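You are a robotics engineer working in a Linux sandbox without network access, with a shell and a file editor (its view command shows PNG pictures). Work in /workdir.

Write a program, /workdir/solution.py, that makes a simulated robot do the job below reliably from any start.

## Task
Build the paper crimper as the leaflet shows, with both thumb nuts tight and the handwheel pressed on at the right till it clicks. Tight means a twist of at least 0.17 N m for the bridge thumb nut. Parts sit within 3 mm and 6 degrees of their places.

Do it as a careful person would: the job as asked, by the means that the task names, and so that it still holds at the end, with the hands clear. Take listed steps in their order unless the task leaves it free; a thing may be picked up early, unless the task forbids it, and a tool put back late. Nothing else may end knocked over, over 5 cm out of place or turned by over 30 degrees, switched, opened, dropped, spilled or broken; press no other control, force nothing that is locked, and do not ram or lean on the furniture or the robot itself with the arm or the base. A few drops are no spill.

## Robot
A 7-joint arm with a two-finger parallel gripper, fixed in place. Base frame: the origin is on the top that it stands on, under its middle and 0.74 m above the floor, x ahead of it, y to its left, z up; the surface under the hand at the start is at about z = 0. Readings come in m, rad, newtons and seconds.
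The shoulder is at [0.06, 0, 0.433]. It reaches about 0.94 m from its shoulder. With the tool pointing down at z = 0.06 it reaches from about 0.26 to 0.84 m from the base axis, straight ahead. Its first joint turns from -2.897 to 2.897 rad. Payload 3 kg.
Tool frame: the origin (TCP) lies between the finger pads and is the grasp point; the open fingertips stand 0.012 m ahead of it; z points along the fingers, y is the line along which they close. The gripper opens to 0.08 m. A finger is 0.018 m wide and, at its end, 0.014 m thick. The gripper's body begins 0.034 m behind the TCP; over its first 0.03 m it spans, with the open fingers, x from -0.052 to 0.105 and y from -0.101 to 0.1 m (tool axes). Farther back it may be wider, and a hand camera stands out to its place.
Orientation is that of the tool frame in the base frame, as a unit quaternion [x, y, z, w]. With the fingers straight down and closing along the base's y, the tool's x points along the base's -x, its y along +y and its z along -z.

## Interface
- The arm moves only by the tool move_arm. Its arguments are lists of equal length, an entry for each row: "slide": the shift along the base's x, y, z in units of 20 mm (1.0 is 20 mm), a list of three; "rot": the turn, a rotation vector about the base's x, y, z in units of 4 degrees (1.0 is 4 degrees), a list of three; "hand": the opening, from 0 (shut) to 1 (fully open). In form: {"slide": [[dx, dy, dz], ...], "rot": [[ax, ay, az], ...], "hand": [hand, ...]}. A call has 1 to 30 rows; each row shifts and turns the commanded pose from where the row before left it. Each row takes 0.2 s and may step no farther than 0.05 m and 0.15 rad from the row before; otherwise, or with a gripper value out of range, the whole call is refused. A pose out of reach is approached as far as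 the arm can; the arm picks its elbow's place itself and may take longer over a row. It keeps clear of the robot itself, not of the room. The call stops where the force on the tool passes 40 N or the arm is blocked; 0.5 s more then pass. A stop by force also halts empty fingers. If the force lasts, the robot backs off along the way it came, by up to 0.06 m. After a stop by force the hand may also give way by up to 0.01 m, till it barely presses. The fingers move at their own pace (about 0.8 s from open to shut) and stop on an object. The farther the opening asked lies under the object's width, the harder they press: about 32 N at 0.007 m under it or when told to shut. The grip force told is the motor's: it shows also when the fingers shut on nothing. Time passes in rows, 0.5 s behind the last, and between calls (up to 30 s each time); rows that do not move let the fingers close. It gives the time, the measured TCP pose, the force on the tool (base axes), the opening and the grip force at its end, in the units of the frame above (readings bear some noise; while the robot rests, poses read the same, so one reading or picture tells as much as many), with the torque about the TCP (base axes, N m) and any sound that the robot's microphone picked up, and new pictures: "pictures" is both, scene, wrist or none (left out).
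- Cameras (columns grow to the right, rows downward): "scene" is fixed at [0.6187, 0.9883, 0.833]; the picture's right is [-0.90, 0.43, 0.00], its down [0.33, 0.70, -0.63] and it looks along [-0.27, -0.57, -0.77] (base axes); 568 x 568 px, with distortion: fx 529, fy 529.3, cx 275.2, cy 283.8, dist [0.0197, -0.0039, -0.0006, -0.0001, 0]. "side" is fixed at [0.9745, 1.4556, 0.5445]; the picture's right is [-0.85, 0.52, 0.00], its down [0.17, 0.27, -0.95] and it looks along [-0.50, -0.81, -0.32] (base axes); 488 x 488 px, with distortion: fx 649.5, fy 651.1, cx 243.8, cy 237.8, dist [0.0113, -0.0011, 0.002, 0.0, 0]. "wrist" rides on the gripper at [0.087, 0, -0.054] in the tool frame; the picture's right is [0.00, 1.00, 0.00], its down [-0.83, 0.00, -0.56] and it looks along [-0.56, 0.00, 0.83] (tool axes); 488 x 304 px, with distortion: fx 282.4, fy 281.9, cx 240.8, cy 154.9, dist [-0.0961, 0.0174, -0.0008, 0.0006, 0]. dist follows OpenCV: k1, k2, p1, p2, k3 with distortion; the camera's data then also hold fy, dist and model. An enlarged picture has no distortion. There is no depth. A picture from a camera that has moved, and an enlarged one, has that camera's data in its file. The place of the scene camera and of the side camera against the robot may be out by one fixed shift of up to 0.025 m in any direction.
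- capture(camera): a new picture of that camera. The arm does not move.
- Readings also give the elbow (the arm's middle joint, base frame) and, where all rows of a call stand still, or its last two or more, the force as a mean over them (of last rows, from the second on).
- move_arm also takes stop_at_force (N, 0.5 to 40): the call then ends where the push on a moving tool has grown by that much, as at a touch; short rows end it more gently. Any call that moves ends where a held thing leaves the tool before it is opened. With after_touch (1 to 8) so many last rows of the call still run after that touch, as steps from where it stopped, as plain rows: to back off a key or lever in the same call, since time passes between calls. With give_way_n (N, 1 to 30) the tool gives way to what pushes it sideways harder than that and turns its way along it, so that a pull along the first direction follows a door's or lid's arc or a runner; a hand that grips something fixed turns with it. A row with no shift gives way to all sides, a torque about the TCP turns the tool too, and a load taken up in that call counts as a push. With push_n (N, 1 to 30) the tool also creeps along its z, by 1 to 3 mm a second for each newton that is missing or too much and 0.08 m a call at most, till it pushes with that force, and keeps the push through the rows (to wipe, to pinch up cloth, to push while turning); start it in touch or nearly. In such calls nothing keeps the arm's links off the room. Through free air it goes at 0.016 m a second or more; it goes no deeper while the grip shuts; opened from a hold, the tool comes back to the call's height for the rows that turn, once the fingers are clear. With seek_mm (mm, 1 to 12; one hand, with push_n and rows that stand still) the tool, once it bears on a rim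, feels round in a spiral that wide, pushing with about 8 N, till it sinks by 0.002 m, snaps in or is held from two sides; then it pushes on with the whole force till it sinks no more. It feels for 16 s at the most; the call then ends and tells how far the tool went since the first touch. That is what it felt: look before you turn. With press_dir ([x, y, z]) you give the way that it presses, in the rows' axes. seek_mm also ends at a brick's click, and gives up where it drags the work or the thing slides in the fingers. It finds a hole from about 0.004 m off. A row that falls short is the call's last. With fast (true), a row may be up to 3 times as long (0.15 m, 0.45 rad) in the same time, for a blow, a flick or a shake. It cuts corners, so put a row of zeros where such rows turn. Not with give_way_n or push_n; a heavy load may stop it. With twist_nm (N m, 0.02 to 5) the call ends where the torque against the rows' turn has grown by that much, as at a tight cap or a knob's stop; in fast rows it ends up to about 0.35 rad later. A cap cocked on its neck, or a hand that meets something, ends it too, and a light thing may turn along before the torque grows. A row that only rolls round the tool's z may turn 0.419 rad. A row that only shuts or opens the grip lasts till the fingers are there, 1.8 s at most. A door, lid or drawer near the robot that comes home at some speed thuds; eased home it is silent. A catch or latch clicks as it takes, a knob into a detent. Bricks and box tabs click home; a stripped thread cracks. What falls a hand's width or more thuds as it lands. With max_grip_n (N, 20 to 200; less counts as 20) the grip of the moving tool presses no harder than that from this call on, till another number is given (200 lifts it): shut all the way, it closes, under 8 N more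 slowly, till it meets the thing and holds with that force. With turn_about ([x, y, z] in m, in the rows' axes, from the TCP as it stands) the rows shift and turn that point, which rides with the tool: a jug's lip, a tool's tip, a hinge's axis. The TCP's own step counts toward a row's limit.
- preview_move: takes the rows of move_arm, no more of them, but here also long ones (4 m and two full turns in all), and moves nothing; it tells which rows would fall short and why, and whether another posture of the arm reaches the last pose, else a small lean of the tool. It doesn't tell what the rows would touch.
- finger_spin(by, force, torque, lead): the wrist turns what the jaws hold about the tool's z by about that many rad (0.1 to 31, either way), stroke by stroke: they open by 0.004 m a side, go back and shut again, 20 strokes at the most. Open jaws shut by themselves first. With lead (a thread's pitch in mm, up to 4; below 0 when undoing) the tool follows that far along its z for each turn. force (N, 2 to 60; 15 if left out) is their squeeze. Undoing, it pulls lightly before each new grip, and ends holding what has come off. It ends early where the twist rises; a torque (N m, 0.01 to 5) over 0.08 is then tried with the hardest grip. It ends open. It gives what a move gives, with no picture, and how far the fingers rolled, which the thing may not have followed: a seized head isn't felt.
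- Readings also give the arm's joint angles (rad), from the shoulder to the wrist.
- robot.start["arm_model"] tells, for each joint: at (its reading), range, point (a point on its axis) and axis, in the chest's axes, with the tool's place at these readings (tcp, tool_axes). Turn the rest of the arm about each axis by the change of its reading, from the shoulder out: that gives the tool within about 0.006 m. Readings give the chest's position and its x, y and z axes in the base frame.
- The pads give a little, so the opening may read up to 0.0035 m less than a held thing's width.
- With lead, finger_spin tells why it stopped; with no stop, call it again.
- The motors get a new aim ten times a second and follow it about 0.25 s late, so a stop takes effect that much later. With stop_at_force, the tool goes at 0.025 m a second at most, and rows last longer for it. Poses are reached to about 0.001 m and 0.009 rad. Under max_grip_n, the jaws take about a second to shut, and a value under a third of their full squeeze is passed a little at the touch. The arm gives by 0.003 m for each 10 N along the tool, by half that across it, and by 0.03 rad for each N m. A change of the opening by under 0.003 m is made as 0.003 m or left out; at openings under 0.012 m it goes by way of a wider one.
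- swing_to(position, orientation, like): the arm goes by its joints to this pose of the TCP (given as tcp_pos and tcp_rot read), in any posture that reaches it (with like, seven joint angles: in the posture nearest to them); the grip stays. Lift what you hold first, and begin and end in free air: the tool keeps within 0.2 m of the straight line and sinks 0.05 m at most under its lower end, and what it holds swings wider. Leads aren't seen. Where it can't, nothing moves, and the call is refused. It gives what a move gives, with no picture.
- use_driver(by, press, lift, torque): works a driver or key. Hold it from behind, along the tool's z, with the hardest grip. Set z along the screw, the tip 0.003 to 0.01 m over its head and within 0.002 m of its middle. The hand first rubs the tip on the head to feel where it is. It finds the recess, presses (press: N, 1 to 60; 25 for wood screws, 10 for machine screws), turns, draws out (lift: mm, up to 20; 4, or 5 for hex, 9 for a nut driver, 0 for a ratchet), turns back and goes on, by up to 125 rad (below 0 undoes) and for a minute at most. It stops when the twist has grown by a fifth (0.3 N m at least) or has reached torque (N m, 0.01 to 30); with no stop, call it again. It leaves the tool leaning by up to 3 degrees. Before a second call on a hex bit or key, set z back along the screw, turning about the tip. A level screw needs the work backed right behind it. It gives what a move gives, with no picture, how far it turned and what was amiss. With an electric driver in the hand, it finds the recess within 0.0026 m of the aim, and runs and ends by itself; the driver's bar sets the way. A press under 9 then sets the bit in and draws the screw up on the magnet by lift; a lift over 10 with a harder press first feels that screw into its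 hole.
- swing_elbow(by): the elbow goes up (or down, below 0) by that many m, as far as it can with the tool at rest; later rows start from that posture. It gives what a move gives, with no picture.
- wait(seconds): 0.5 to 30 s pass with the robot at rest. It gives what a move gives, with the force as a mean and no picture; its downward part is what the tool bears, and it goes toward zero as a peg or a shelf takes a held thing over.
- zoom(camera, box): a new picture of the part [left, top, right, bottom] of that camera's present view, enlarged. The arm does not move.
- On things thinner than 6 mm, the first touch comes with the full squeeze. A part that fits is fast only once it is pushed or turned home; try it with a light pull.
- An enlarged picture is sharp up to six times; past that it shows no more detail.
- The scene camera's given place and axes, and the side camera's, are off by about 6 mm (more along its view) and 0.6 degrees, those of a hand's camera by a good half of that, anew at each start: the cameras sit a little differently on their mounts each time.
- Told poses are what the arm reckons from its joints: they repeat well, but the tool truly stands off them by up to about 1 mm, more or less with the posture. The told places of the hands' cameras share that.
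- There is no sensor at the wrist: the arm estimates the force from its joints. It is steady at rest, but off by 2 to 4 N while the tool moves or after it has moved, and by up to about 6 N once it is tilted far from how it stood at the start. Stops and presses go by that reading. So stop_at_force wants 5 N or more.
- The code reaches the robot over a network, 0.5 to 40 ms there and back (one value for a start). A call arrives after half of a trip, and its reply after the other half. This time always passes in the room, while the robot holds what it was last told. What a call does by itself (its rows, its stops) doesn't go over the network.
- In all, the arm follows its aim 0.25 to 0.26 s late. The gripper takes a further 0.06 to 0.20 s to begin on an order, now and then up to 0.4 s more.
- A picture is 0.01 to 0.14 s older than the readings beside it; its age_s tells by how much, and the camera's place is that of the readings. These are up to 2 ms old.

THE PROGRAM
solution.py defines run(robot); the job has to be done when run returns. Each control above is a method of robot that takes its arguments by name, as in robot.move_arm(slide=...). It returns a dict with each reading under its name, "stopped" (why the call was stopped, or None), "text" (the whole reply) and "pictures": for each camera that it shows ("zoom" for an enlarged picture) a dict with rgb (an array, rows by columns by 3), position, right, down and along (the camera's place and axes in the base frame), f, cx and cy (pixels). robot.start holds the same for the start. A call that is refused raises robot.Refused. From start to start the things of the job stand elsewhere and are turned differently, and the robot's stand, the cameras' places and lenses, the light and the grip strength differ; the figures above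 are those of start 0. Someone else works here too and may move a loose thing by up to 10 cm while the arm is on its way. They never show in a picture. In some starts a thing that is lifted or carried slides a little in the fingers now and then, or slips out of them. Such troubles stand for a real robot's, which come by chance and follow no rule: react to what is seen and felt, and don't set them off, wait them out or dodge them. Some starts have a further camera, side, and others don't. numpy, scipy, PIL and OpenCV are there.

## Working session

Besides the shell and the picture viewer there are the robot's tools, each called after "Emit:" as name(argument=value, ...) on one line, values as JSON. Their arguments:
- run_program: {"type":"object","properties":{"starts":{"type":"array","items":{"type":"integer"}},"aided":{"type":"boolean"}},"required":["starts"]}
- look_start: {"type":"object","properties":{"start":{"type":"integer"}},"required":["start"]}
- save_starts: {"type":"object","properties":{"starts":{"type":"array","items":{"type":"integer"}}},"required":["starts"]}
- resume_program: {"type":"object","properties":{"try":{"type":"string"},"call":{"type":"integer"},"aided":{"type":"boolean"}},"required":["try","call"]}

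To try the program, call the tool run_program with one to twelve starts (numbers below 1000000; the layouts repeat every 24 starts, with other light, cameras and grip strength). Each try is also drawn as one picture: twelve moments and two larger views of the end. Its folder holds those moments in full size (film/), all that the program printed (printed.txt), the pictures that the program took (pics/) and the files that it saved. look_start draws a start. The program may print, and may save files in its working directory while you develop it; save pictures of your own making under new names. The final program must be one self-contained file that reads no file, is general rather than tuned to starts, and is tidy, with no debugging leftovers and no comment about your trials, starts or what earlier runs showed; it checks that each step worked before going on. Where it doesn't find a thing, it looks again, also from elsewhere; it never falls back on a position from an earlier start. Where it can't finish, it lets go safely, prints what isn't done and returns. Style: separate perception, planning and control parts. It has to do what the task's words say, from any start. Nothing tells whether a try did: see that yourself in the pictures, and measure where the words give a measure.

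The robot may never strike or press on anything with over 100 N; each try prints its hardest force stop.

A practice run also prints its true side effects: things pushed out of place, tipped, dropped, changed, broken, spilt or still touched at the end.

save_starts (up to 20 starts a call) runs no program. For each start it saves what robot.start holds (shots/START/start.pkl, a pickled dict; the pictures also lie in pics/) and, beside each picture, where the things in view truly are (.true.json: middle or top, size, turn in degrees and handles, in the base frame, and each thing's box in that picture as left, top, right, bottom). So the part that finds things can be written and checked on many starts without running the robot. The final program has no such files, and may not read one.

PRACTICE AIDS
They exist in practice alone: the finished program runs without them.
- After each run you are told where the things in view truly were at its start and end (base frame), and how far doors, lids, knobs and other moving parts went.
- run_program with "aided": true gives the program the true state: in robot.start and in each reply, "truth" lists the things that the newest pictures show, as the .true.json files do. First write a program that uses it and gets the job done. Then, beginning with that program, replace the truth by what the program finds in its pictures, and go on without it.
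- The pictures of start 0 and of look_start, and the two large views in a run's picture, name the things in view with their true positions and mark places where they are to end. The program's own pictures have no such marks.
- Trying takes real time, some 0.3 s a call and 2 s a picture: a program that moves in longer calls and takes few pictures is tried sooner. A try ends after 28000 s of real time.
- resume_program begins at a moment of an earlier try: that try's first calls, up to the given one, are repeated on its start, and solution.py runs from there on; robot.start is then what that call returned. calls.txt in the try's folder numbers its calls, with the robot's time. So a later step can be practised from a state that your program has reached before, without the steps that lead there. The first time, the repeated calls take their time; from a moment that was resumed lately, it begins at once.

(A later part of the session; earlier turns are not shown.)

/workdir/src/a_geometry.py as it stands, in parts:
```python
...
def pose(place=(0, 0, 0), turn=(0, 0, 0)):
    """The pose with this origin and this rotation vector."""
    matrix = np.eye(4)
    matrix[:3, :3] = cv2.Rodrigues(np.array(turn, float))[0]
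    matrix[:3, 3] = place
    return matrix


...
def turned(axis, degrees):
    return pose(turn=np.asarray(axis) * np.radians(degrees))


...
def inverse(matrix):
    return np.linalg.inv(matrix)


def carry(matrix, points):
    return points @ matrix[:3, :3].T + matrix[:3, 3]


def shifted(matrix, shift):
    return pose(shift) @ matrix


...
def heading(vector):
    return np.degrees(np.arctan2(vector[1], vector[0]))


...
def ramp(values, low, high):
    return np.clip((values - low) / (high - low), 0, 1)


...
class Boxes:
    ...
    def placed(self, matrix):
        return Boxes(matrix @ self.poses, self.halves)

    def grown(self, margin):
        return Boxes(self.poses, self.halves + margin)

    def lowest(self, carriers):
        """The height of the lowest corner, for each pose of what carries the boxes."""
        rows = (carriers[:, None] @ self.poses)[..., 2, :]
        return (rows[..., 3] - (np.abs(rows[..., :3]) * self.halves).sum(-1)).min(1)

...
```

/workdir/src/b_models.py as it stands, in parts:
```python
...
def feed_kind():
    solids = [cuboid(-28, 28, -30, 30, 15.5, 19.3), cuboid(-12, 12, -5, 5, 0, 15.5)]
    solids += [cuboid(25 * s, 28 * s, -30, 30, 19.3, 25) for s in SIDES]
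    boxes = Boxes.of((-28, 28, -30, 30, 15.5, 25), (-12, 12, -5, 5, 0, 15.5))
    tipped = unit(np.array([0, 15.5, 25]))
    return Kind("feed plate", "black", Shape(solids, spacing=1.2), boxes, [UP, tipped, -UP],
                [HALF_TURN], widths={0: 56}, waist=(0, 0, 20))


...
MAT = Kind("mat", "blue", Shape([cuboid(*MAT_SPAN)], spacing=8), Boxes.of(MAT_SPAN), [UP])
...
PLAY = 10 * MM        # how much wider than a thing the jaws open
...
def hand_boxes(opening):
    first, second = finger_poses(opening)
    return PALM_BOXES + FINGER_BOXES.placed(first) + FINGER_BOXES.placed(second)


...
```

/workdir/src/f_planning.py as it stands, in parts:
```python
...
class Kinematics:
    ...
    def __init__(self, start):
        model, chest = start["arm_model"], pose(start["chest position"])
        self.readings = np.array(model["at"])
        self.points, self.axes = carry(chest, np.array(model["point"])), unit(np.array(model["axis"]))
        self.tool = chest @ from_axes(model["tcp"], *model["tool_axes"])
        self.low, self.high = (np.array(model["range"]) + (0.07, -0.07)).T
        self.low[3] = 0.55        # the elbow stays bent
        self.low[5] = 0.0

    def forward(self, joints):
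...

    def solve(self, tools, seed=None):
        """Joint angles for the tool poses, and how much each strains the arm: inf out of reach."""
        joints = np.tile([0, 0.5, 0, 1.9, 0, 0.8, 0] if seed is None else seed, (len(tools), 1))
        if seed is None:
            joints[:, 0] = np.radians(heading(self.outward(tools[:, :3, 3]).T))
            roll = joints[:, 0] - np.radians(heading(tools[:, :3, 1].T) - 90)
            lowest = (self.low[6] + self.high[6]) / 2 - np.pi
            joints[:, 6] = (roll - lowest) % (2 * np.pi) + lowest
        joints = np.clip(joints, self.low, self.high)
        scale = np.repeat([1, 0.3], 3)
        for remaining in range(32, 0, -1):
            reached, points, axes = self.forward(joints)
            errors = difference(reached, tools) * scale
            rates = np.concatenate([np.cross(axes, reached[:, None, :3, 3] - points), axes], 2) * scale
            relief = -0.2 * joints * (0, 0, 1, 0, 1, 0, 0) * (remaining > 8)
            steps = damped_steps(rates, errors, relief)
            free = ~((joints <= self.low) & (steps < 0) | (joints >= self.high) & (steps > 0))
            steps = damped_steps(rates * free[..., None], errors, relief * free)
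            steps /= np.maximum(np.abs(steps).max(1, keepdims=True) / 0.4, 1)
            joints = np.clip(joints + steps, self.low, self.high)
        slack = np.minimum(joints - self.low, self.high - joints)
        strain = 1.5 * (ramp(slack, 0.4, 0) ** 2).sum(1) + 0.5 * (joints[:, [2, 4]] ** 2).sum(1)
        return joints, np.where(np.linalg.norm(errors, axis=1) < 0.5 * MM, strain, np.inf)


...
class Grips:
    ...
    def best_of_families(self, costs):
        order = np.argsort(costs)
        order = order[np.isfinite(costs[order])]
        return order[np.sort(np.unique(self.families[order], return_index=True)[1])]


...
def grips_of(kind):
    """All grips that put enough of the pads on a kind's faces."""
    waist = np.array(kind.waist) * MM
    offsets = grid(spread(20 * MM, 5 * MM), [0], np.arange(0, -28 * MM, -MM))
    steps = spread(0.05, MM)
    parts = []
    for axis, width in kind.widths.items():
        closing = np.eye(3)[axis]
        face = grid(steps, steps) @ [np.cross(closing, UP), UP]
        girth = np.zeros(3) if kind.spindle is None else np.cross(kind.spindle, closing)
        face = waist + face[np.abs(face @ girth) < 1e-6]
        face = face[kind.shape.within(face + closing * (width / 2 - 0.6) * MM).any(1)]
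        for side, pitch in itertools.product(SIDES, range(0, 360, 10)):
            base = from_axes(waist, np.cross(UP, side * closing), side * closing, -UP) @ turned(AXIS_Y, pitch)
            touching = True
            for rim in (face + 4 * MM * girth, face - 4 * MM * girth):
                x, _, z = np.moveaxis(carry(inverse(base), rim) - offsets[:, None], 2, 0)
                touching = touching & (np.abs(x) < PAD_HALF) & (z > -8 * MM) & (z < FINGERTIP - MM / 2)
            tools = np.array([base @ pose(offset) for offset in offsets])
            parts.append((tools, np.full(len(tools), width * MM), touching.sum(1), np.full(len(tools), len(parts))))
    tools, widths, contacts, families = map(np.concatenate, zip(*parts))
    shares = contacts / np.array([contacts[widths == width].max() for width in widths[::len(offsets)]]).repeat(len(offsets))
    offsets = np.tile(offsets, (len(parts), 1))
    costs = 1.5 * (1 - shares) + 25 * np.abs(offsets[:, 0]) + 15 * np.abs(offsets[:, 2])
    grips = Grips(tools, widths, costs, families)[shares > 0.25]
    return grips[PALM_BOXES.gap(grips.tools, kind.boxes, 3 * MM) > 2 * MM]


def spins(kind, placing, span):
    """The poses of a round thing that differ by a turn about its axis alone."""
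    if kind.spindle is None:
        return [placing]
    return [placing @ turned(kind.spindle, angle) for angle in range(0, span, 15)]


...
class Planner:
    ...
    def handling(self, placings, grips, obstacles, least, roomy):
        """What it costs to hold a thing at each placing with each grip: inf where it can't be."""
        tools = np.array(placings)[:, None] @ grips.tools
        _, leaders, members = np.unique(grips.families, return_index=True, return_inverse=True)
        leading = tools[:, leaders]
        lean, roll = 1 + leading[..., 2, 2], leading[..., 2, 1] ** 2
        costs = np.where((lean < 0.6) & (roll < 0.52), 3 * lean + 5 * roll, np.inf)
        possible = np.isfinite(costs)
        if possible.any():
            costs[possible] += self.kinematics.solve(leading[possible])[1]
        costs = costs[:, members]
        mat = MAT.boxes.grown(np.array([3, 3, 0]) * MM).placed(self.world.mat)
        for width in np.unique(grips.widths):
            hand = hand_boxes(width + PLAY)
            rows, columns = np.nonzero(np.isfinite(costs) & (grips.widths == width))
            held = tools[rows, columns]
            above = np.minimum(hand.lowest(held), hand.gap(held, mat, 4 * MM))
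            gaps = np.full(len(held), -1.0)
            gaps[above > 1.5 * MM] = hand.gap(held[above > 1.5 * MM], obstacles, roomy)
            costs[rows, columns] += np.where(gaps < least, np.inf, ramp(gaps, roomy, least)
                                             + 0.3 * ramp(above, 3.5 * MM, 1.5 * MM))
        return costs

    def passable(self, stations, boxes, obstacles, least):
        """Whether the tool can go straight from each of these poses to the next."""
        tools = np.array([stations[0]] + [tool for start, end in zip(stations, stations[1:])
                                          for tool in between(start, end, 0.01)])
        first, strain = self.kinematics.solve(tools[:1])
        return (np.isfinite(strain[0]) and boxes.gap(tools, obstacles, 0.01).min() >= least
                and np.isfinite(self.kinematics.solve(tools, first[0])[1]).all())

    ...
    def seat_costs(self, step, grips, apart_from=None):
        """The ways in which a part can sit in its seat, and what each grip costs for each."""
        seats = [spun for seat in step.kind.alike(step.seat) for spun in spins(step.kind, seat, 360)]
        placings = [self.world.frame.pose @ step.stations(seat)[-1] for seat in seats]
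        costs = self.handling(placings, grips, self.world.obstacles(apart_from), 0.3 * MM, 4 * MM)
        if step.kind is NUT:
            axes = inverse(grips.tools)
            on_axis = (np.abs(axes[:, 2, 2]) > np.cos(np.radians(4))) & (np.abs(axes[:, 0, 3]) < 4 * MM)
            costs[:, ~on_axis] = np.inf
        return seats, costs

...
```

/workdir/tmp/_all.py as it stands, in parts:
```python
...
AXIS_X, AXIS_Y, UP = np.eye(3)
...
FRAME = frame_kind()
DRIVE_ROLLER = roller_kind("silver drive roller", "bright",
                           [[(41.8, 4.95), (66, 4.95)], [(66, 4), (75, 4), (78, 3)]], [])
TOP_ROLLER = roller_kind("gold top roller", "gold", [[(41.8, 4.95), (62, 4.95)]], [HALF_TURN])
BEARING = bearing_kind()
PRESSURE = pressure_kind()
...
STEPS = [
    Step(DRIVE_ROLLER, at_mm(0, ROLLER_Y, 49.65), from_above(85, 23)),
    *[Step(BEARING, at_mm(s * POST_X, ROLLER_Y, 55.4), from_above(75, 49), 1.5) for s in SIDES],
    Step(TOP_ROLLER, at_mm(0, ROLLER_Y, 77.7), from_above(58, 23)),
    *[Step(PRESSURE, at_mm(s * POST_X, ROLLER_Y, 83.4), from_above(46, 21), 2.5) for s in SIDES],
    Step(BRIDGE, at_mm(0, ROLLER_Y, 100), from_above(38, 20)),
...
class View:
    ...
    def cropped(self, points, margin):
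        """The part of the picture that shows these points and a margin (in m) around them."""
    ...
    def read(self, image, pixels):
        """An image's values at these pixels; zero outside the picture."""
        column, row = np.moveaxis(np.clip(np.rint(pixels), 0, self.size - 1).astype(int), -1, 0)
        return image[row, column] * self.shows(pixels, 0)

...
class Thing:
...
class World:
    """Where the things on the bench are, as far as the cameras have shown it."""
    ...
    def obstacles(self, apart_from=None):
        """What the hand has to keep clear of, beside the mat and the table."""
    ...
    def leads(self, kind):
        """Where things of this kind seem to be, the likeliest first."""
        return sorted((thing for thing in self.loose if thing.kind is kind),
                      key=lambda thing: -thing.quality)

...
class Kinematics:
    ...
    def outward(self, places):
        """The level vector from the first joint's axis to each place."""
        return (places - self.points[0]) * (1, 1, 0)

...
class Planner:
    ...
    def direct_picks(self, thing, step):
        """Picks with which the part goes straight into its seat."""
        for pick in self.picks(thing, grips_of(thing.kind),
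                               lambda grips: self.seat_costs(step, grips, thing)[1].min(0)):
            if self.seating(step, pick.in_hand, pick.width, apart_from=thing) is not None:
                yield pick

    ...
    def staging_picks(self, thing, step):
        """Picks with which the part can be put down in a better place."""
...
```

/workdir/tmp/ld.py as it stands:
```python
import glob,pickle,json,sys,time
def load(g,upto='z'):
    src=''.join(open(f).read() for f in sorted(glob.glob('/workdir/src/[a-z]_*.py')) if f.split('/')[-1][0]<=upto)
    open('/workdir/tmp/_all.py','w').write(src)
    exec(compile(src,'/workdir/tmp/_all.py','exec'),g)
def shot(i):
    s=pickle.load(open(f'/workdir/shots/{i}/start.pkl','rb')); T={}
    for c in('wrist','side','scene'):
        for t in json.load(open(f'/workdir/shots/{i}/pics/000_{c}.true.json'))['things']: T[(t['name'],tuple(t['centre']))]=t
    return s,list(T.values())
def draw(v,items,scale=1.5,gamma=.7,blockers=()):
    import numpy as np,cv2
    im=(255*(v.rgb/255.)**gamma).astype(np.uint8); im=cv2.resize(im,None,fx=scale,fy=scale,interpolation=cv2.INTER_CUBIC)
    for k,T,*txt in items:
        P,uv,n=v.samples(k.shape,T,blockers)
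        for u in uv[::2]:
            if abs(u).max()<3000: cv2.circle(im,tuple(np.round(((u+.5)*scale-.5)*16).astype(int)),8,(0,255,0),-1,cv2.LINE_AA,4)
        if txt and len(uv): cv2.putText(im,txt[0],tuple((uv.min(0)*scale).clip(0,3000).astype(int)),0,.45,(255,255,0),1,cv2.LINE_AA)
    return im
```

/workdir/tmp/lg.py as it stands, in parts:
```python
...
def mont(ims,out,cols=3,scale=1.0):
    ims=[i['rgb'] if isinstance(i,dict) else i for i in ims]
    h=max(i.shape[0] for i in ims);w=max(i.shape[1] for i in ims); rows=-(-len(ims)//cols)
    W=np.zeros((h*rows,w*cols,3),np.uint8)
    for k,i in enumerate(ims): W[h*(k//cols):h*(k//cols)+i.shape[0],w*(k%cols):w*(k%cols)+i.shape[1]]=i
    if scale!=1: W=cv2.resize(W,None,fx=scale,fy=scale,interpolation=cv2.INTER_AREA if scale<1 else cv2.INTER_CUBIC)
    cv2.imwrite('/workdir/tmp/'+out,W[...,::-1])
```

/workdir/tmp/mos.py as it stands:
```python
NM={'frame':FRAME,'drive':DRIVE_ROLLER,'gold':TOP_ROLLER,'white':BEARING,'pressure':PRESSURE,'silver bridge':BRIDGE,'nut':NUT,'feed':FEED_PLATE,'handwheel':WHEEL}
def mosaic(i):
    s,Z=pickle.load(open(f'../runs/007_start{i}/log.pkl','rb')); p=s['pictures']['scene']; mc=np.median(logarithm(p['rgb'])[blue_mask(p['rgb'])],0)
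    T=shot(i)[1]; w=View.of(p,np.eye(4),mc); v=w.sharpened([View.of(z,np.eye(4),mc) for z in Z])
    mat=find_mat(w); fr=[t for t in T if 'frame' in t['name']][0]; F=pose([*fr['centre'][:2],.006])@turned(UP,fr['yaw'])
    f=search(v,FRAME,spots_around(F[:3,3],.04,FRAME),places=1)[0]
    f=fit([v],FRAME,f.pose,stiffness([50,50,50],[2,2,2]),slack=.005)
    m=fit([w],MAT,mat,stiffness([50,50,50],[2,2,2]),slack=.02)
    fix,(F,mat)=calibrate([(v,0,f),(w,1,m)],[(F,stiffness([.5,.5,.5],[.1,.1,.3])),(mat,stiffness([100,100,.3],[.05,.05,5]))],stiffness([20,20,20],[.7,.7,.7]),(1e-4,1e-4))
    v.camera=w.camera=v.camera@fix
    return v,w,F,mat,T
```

```bash
cd /workdir/tmp; cat > t6.py <<'E'
from ld import *; load(globals())
exec(open('mos.py').read())
KN={k.name:k for k in NM.values()}
def world(i):
    d=pickle.load(open(f'w{i}.pkl','rb')); s,T=shot(i); W=World(); W.mat=d['mat'];W.leaflet=d['leaflet'];W.frame=Thing(FRAME,d['F']);W.bare=d['bare']
    for n,p,q in d['loose']:
        t=Thing(KN[n],p,q); tt=[x for x in T for key,kk in NM.items() if key in x['name'] and kk is t.kind]
        if tt:
            x=min(tt,key=lambda x:np.linalg.norm(t.middle-x['centre'])); t.pose=shifted(p,np.array(x['centre'])-t.middle)
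            if not x['tilt'] or t.kind.spindle is not None:
                yaw=heading(p[:3,0]); t.pose=turned(UP,yaw); t.pose=shifted(t.pose,np.array(x['centre'])-t.middle)
        W.loose.append(t)
    return s,W
def desc(T): return f"p{np.degrees(np.arcsin(T[2,0])):.0f} r{np.degrees(np.arcsin(T[2,1])):.0f}"
if __name__=='__main__':
  for i in map(int,sys.argv[1:]):
    s,W=world(i); P=Planner(s,W); o=str(i)
    for st in STEPS:
        t0=time.time(); th=W.leads(st.kind)[0]
        pk=next(P.direct_picks(th,st),None); tag=''
        if pk is None: pk=next(P.staging_picks(th,st),None); tag='STAGE '
        r=np.linalg.norm(P.kinematics.outward(th.middle))
        o+=f' | {st.kind.name.split()[-2 if st.kind in(BEARING,PRESSURE,DRIVE_ROLLER,TOP_ROLLER) else -1][:4]} r{r:.2f} {tag}'+('NONE' if pk is None else f'{desc(pk.tool)} c{pk.cost:.1f}')+f' t{time.time()-t0:.0f}'
        W.loose.remove(th); W.seated.append(st)
    print(o,flush=True)
E
export OMP_NUM_THREADS=1 OPENBLAS_NUM_THREADS=1; (timeout 500 python t6.py 0 1 2 & timeout 500 python t6.py 5 9 10; wait)
```

```text
5 | driv r0.65 p0 r15 c1.9 t0 | bear r0.55 p0 r0 c2.5 t1 | bear r0.29 p0 r0 c5.1 t0 | top r0.22 p10 r0 c2.4 t1 | pres r0.36 p0 r0 c5.2 t1 | pres r0.82 STAGE NONE t0 | brid r0.37 p20 r0 c1.6 t1 | nut r0.72 p0 r0 c1.1 t0 | nut r0.30 p0 r0 c3.8 t0 | plat r0.67 p10 r0 c0.5 t1 | hand r0.75 p10 r-15 c2.5 t0
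0 | driv r0.74 p0 r0 c1.0 t0 | bear r0.57 p0 r0 c1.8 t1 | bear r0.73 p0 r0 c1.7 t0 | top r0.32 p10 r15 c1.4 t1 | pres r0.43 p12 r11 c5.1 t1 | pres r0.49 p0 r0 c3.1 t0 | brid r0.47 p10 r0 c0.7 t1 | nut r0.35 p0 r0 c3.1 t0 | nut r0.78 STAGE p20 r0 c1.9 t1 | plat r0.79 STAGE NONE t0 | hand r0.85 STAGE NONE t0
9 | driv r0.11 STAGE NONE t0 | bear r0.19 p20 r0 c5.6 t0 | bear r0.54 p20 r0 c2.7 t0 | top r0.49 p10 r0 c1.2 t1 | pres r0.32 p10 r0 c6.0 t0 | pres r0.63 p10 r0 c2.3 t0 | brid r0.55 p20 r0 c1.3 t0 | nut r0.58 p0 r0 c3.1 t0 | nut r0.24 p0 r0 c5.6 t0 | plat r0.39 p10 r0 c4.1 t0 | hand r0.30 p19 r15 c2.3 t1
1 | driv r0.67 p-10 r0 c1.0 t0 | bear r0.76 p0 r0 c2.5 t0 | bear r0.34 p20 r0 c2.9 t0 | top r0.28 p10 r15 c2.0 t1 | pres r0.49 p10 r0 c1.8 t0 | pres r0.70 p0 r0 c1.6 t0 | brid r0.45 p20 r0 c1.0 t0 | nut r0.28 p0 r0 c3.3 t0 | nut r0.71 p0 r0 c0.8 t0 | plat r0.81 STAGE NONE t0 | hand r0.79 STAGE p-20 r0 c0.5 t1
10 | driv r0.66 p0 r0 c0.7 t0 | bear r0.43 p20 r0 c2.8 t0 | bear r0.42 p10 r0 c3.5 t0 | top r0.24 STAGE p50 r0 c5.1 t1 | pres r0.37 p20 r0 c2.7 t0 | pres r0.60 p6 r-1 c1.3 t0 | brid r0.40 p20 r0 c1.3 t0 | nut r0.31 p0 r0 c3.0 t0 | nut r0.70 p0 r0 c0.9 t0 | plat r0.81 p-20 r0 c4.4 t0 | hand r0.77 STAGE p-10 r0 c0.9 t1
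2 | driv r0.68 p0 r0 c0.7 t1 | bear r0.38 p10 r0 c3.0 t0 | bear r0.67 STAGE p20 r0 c1.8 t1 | top r0.27 p10 r15 c1.7 t2 | pres r0.75 p0 r0 c2.3 t0 | pres r0.50 p0 r0 c2.8 t0 | brid r0.43 p20 r0 c0.8 t0 | nut r0.29 p0 r0 c2.9 t0 | nut r0.72 p0 r0 c1.0 t0 | plat r0.74 p0 r0 c1.0 t0 | hand r0.79 p-30 r0 c1.7 t0
```

```bash
cd /workdir/src; python - <<'E'
s=open('f_planning.py').read()
s=s.replace('''        self.low[3] = 0.55        # the elbow stays bent
        self.low[5] = 0.0
''','''        self.low[3] = 0.51        # the elbow stays bent
''')
s=s.replace('''    def solve(self, tools, seed=None):
        """Joint angles for the tool poses, and how much each strains the arm: inf out of reach."""
        joints = np.tile([0, 0.5, 0, 1.9, 0, 0.8, 0] if seed is None else seed, (len(tools), 1))
        if seed is None:''','''    def solve(self, tools, seeds=None, rounds=32):
        """Joint angles for the tool poses, and how much each strains the arm: inf out of reach."""
        joints = np.zeros((len(tools), 7)) + ([0, 0.5, 0, 1.9, 0, 0.8, 0] if seeds is None else seeds)
        if seeds is None:''')
s=s.replace("for remaining in range(32, 0, -1):","for remaining in range(rounds, 0, -1):")
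old=s[s.index('        tools = np.array(placings)[:, None] @ grips.tools'):s.index('    def passable(')]
new='''        tools = np.array(placings)[:, None] @ grips.tools
        lean, roll = 1 + tools[..., 2, 2], tools[..., 2, 1] ** 2
        costs = np.where((lean < 0.6) & (roll < 0.52), 3 * lean + 5 * roll, np.inf)
        mat = MAT.boxes.grown(np.array([3, 3, 0]) * MM).placed(self.world.mat)
        for width in np.unique(grips.widths):
            hand = hand_boxes(width + PLAY)
            rows, columns = np.nonzero(np.isfinite(costs) & (grips.widths == width))
            held = tools[rows, columns]
            above = np.minimum(hand.lowest(held), hand.gap(held, mat, 4 * MM))
            gaps = np.full(len(held), -1.0)
            gaps[above > 1.5 * MM] = hand.gap(held[above > 1.5 * MM], obstacles, roomy)
            costs[rows, columns] += np.where(gaps < least, np.inf, ramp(gaps, roomy, least)
                                             + 0.3 * ramp(above, 3.5 * MM, 1.5 * MM))
        rows, columns = np.nonzero(np.isfinite(costs))
        if len(rows):
            _, leaders, members = np.unique(grips.families[columns] * len(tools) + rows,
                                            return_index=True, return_inverse=True)
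            seeds = self.kinematics.solve(tools[rows, columns][leaders])[0]
            costs[rows, columns] += self.kinematics.solve(tools[rows, columns], seeds[members], 7)[1]
        return costs

'''
s=s.replace(old,new)
open('f_planning.py','w').write(s)
s=open('b_models.py').read()
s=s.replace("widths={0: 56}, waist=(0, 0, 20))","widths={0: 56, 1: 60}, waist=(0, 0, 20))")
open('b_models.py','w').write(s)
E
cd ../tmp; python - <<'E'
s=open('t6.py').read()
s=s.replace("""f'{desc(pk.tool)} c{pk.cost:.1f}')""","""f'{desc(pk.tool)} w{pk.width*1e3:.0f} {np.round(carry(pk.in_hand,np.array(st.kind.waist)*MM)[::2]*1e3).astype(int)} c{pk.cost:.1f}')""")
open('t6.py','w').write(s)
E
export OMP_NUM_THREADS=1 OPENBLAS_NUM_THREADS=1; (timeout 500 python t6.py 0 1 2 & timeout 500 python t6.py 5 9 10; wait)
```

```text
5 | driv r0.65 p0 r15 w28 [-10   7] c1.2 t0 | bear r0.55 p0 r0 w16 [15 14] c2.1 t1 | bear r0.29 p0 r0 w16 [ 5 14] c2.8 t0 | top r0.22 p10 r0 w28 [0 3] c1.9 t1 | pres r0.36 p0 r0 w28 [-15  10] c2.5 t1 | pres r0.82 STAGE NONE t0 | brid r0.37 p0 r0 w54 [0 8] c0.6 t1 | nut r0.72 p0 r0 w25 [ 0 10] c1.0 t0 | nut r0.30 p0 r0 w25 [ 0 11] c2.2 t0 | plat r0.67 p10 r0 w56 [0 3] c0.4 t1 | hand r0.75 p10 r-15 w50 [0 6] c1.2 t1
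0 | driv r0.74 p0 r0 w28 [-10   7] c1.0 t0 | bear r0.57 p0 r0 w16 [ 5 14] c1.7 t1 | bear r0.73 p0 r0 w16 [ 5 14] c1.7 t0 | top r0.32 p10 r0 w28 [0 3] c0.5 t1 | pres r0.43 p12 r11 w28 [-15   9] c2.8 t1 | pres r0.49 p0 r0 w28 [15  8] c2.1 t0 | brid r0.47 p0 r0 w54 [0 5] c0.5 t1 | nut r0.35 p0 r0 w25 [ 0 10] c0.9 t0 | nut r0.78 STAGE p20 r0 w25 [-5 10] c1.8 t1 | plat r0.79 STAGE p17 r-2 w60 [0 0] c0.7 t2 | hand r0.85 STAGE p-30 r0 w50 [-5  9] c5.6 t1
9 | driv r0.11 STAGE NONE t0 | bear r0.19 p20 r0 w16 [ 5 17] c4.3 t0 | bear r0.54 p0 r0 w16 [ 5 14] c2.1 t0 | top r0.49 p0 r0 w28 [0 0] c0.9 t1 | pres r0.32 p0 r0 w28 [15  7] c3.6 t0 | pres r0.63 p0 r0 w16 [ 5 14] c2.0 t0 | brid r0.55 p10 r0 w54 [0 4] c1.2 t0 | nut r0.58 p0 r0 w25 [ 0 10] c1.6 t1 | nut r0.24 STAGE p-10 r0 w25 [5 8] c2.8 t1 | plat r0.39 p0 r0 w56 [-20   0] c2.8 t1 | hand r0.30 p20 r0 w50 [0 0] c1.6 t1
1 | driv r0.67 p0 r0 w28 [-10   6] c0.6 t0 | bear r0.76 p0 r0 w16 [ 5 14] c1.8 t0 | bear r0.34 p0 r0 w16 [ 5 14] c1.9 t0 | top r0.28 p10 r0 w28 [0 3] c0.9 t1 | pres r0.49 p0 r0 w16 [ 0 14] c1.3 t0 | pres r0.70 p0 r0 w16 [ 0 14] c1.6 t0 | brid r0.45 p0 r0 w54 [0 6] c0.5 t0 | nut r0.28 p0 r0 w25 [ 0 10] c2.2 t0 | nut r0.71 p0 r0 w25 [ 0 10] c0.8 t0 | plat r0.81 STAGE p20 r0 w60 [0 6] c2.0 t1 | hand r0.79 STAGE p-10 r0 w50 [0 0] c0.4 t1
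10 | driv r0.66 p0 r0 w28 [-10   6] c0.5 t0 | bear r0.43 p0 r0 w16 [ 5 14] c1.7 t0 | bear r0.42 p0 r0 w16 [ 5 14] c1.7 t0 | top r0.24 STAGE p50 r0 w28 [ 5 17] c5.1 t1 | pres r0.37 p0 r0 w16 [ 0 14] c1.3 t0 | pres r0.60 p6 r-1 w16 [ 0 14] c1.3 t0 | brid r0.40 p0 r0 w54 [0 6] c0.5 t0 | nut r0.31 p0 r0 w25 [ 0 10] c1.7 t0 | nut r0.70 p0 r0 w25 [ 0 10] c0.9 t0 | plat r0.81 p10 r0 w56 [5 7] c1.5 t0 | hand r0.77 p10 r-15 w50 [0 6] c3.1 t0
2 | driv r0.68 p0 r0 w28 [-10   6] c0.5 t1 | bear r0.38 p0 r0 w16 [-15  14] c2.1 t0 | bear r0.67 STAGE p-20 r0 w28 [0 7] c1.8 t1 | top r0.27 p10 r0 w28 [0 3] c1.0 t1 | pres r0.75 p0 r0 w16 [-5 14] c2.2 t0 | pres r0.50 p0 r0 w28 [15  5] c2.0 t0 | brid r0.43 p0 r0 w54 [0 3] c0.4 t0 | nut r0.29 p0 r0 w25 [ 0 10] c2.0 t1 | nut r0.72 p0 r0 w25 [ 0 10] c0.7 t0 | plat r0.74 p0 r0 w56 [-15   0] c0.7 t1 | hand r0.79 p-30 r0 w50 [0 6] c1.4 t0
```

```bash
cd /workdir/src; python - <<'E'
s=open('f_planning.py').read()
s=s.replace("costs = 1.5 * (1 - shares) + 25 * np.abs(offsets[:, 0]) + 15 * np.abs(offsets[:, 2])","costs = 1.5 * (1 - shares + np.abs(offsets[:, 0]) / min(kind.shape.radius, 0.04)) - 15 * offsets[:, 2]")
s=s.replace('''        if step.kind is NUT:
            axes = inverse(grips.tools)''','''        costs[:, np.abs(grips.tools[:, next(iter(step.kind.widths)), 1]) < 0.7] = np.inf
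        if step.kind is NUT:
            axes = inverse(grips.tools)''')
open('f_planning.py','w').write(s)
E
cd ../tmp; cat > t7.py <<'E'
from t6 import *
s,W=world(5); P=Planner(s,W)
th=W.leads(PRESSURE)[1]; print(th.middle, heading(th.pose[:3,0]), heading(P.kinematics.outward(th.middle)), th.pose[2,:3])
print([ (t.kind.name,np.round(t.middle-th.middle,3)) for t in W.loose if np.linalg.norm(t.middle-th.middle)<.15])
G=grips_of(PRESSURE); c=P.handling([th.pose],G,W.obstacles(th),.0015,.008)[0]; print(np.isfinite(c).sum())
c=P.handling([th.pose],G,PLINTH_BOXES,.0015,.008)[0]; print(np.isfinite(c).sum())
for j in G.best_of_families(c): print(desc(th.pose@G.tools[j]),G.widths[j],c[j])
s,W=world(9); P=Planner(s,W); th=W.leads(DRIVE_ROLLER)[0]; print(th.middle, heading(th.pose[:3,0]))
print([ (t.kind.name,np.round(t.middle-th.middle,3)) for t in W.loose if np.linalg.norm(t.middle-th.middle)<.2])
G=grips_of(DRIVE_ROLLER); pl=spins(DRIVE_ROLLER,th.pose,180); c=P.handling(pl,G,W.obstacles(th),.0015,.008); print(np.isfinite(c).sum())
E
python t7.py; cp /workdir/runs/006_start9/film.png /tmp/x.png 2>/dev/null; cat ../runs/006_start9/printed.txt | head -40; ls ../runs/006_start9 ../shots/9/pics
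```

```text
[0.826 0.283 0.014] 63.64435266833187 20.28341748051746 [0. 0. 1.]
[('handwheel', array([-0.065, -0.017,  0.02 ])), ('thumb nut', array([-0.118,  0.025, -0.002])), ('black pressure block', array([0., 0., 0.]))]
0
74
p-30 r0 0.016 0.9414224937034045
p30 r0 0.016 0.9902609646267789
p-30 r0 0.028 0.9949664156235818
p20 r0 0.016 1.3926333849296613
p-20 r0 0.016 1.4342600937476102
p40 r0 0.016 1.4892344202368637
p-20 r0 0.028 1.9190416816701243
p50 r0 0.016 2.3366158986843404
[ 0.17  -0.028  0.024] -88.12382861672181
[('silver drive roller', array([0., 0., 0.])), ('handwheel', array([0.189, 0.05 , 0.01 ])), ('thumb nut', array([ 0.131,  0.056, -0.012])), ('white bearing block', array([ 0.017, -0.111, -0.004]))]
0
0 0 1 [0.211] would fall short: row 1 (row 1: the arm would meet the robot's body; short by 0.109 m and 0.75 rad; no clear posture reaches the last pose from here)
0 0 -1 [0.211] would fall short: row 1 (row 1: the arm would meet the robot's body; short by 0.089 m and 0.593 rad; no clear posture reaches the last pose from here)
0 20 1 [0.] would fall short: row 1 (row 1: the arm would meet the robot's body; short by 0.105 m and 0.663 rad; no clear posture reaches the last pose from here)
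0 20 -1 [0.] would fall short: row 1 (row 1: the arm would meet the robot's body; short by 0.074 m and 0.471 rad; no clear posture reaches the last pose from here)
0 40 1 [0.] would fall short: row 1 (row 1: the arm would meet the robot's body; short by 0.098 m and 0.593 rad; no clear posture reaches the last pose from here)
0 40 -1 [0.036] would fall short: row 1 (row 1: the arm would meet the robot's body; short by 0.07 m and 0.419 rad; no clear posture reaches the last pose from here)
10 0 1 [0.164] would fall short: row 1 (row 1: the arm would meet the robot's body; short by 0.112 m and 0.75 rad; no clear posture reaches the last pose from here)
10 0 -1 [0.164] would fall short: row 1 (row 1: the arm would meet the robot's body; short by 0.083 m and 0.541 rad; no clear posture reaches the last pose from here)
10 20 1 [0.] would fall short: row 1 (row 1: the arm would meet the robot's body; short by 0.099 m and 0.611 rad; no clear posture reaches the last pose from here)
10 20 -1 [0.176] would fall short: row 1 (row 1: the arm would meet the robot's body; short by 0.072 m and 0.454 rad; no clear posture reaches the last pose from here)
10 40 1 [0.03] would fall short: row 1 (row 1: the arm would meet the robot's body; short by 0.095 m and 0.593 rad; no clear posture reaches the last pose from here)
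10 40 -1 [0.] would fall short: row 1 (row 1: the arm would meet the robot's body; short by 0.067 m and 0.401 rad; no clear posture reaches the last pose from here)
20 0 1 [0.103] would fall short: row 1 (row 1: the arm would meet the robot's body; short by 0.094 m and 0.611 rad; no clear posture reaches the last pose from here)
20 0 -1 [0.103] would fall short: row 1 (row 1: the arm would meet the robot's body; short by 0.075 m and 0.471 rad; no clear posture reaches the last pose from here)
20 20 1 [0.] would fall short: row 1 (row 1: the arm would meet the robot's body; short by 0.092 m and 0.576 rad; no clear posture reaches the last pose from here)
20 20 -1 [0.065] would fall short: row 1 (row 1: the arm would meet the robot's body; short by 0.065 m and 0.384 rad; no clear posture reaches the last pose from here)
20 40 1 [0.013] would fall short: row 1 (row 1: the arm would meet the robot's body; short by 0.089 m and 0.541 rad; no clear posture reaches the last pose from here)
20 40 -1 [0.] would fall short: row 1 (row 1: the arm would meet the robot's body; short by 0.064 m and 0.384 rad; no clear posture reaches the last pose from here)
30 0 1 [0.043] would fall short: row 1 (row 1: the arm would meet the robot's body; short by 0.082 m and 0.506 rad; no clear posture reaches the last pose from here)
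30 0 -1 [0.043] would fall short: row 1 (row 1: the arm would meet the robot's body; short by 0.065 m and 0.401 rad; no clear posture reaches the last pose from here)
30 20 1 [0.027] would fall short: row 1 (row 1: the arm would meet the robot's body; short by 0.081 m and 0.506 rad; no clear posture reaches the last pose from here)
30 20 -1 [0.] would fall short: row 1 (row 1: the arm would meet the robot's body; short by 0.06 m and 0.349 rad; no clear posture reaches the last pose from here)
30 40 1 [0.] would fall short: row 1 (row 1: the arm would meet the robot's body; short by 0.08 m and 0.489 rad; no clear posture reaches the last pose from here)
30 40 -1 [0.] would fall short: row 1 (row 1: the arm would meet the robot's body; short by 0.06 m and 0.384 rad; no clear posture reaches the last pose from here)
../runs/006_start9:
calls.txt
film
film.png
log.pkl
pics
printed.txt
solution.py

../shots/9/pics:
000_scene.json
000_scene.png
000_scene.true.json
000_side.json
000_side.png
000_side.true.json
000_wrist.json
000_wrist.png
000_wrist.true.json
```

```bash
cd /workdir/tmp; cat > t8.py <<'E'
from ld import *; load(globals()); from lg import mont
exec(open('mos.py').read())
v,w,F,mat,T=mosaic(9)
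c=v.cropped(np.array([[.17,-.028,.02]]),.17)
im=cv2.resize(c.rgb,None,fx=1.3,fy=1.3,interpolation=cv2.INTER_CUBIC)
s=shot(9)[0]
mont([im,cv2.resize(s['pictures']['side']['rgb'],None,fx=1.3,fy=1.3)],'a.png',2)
E
python t8.py
```

```text
(no output)
```

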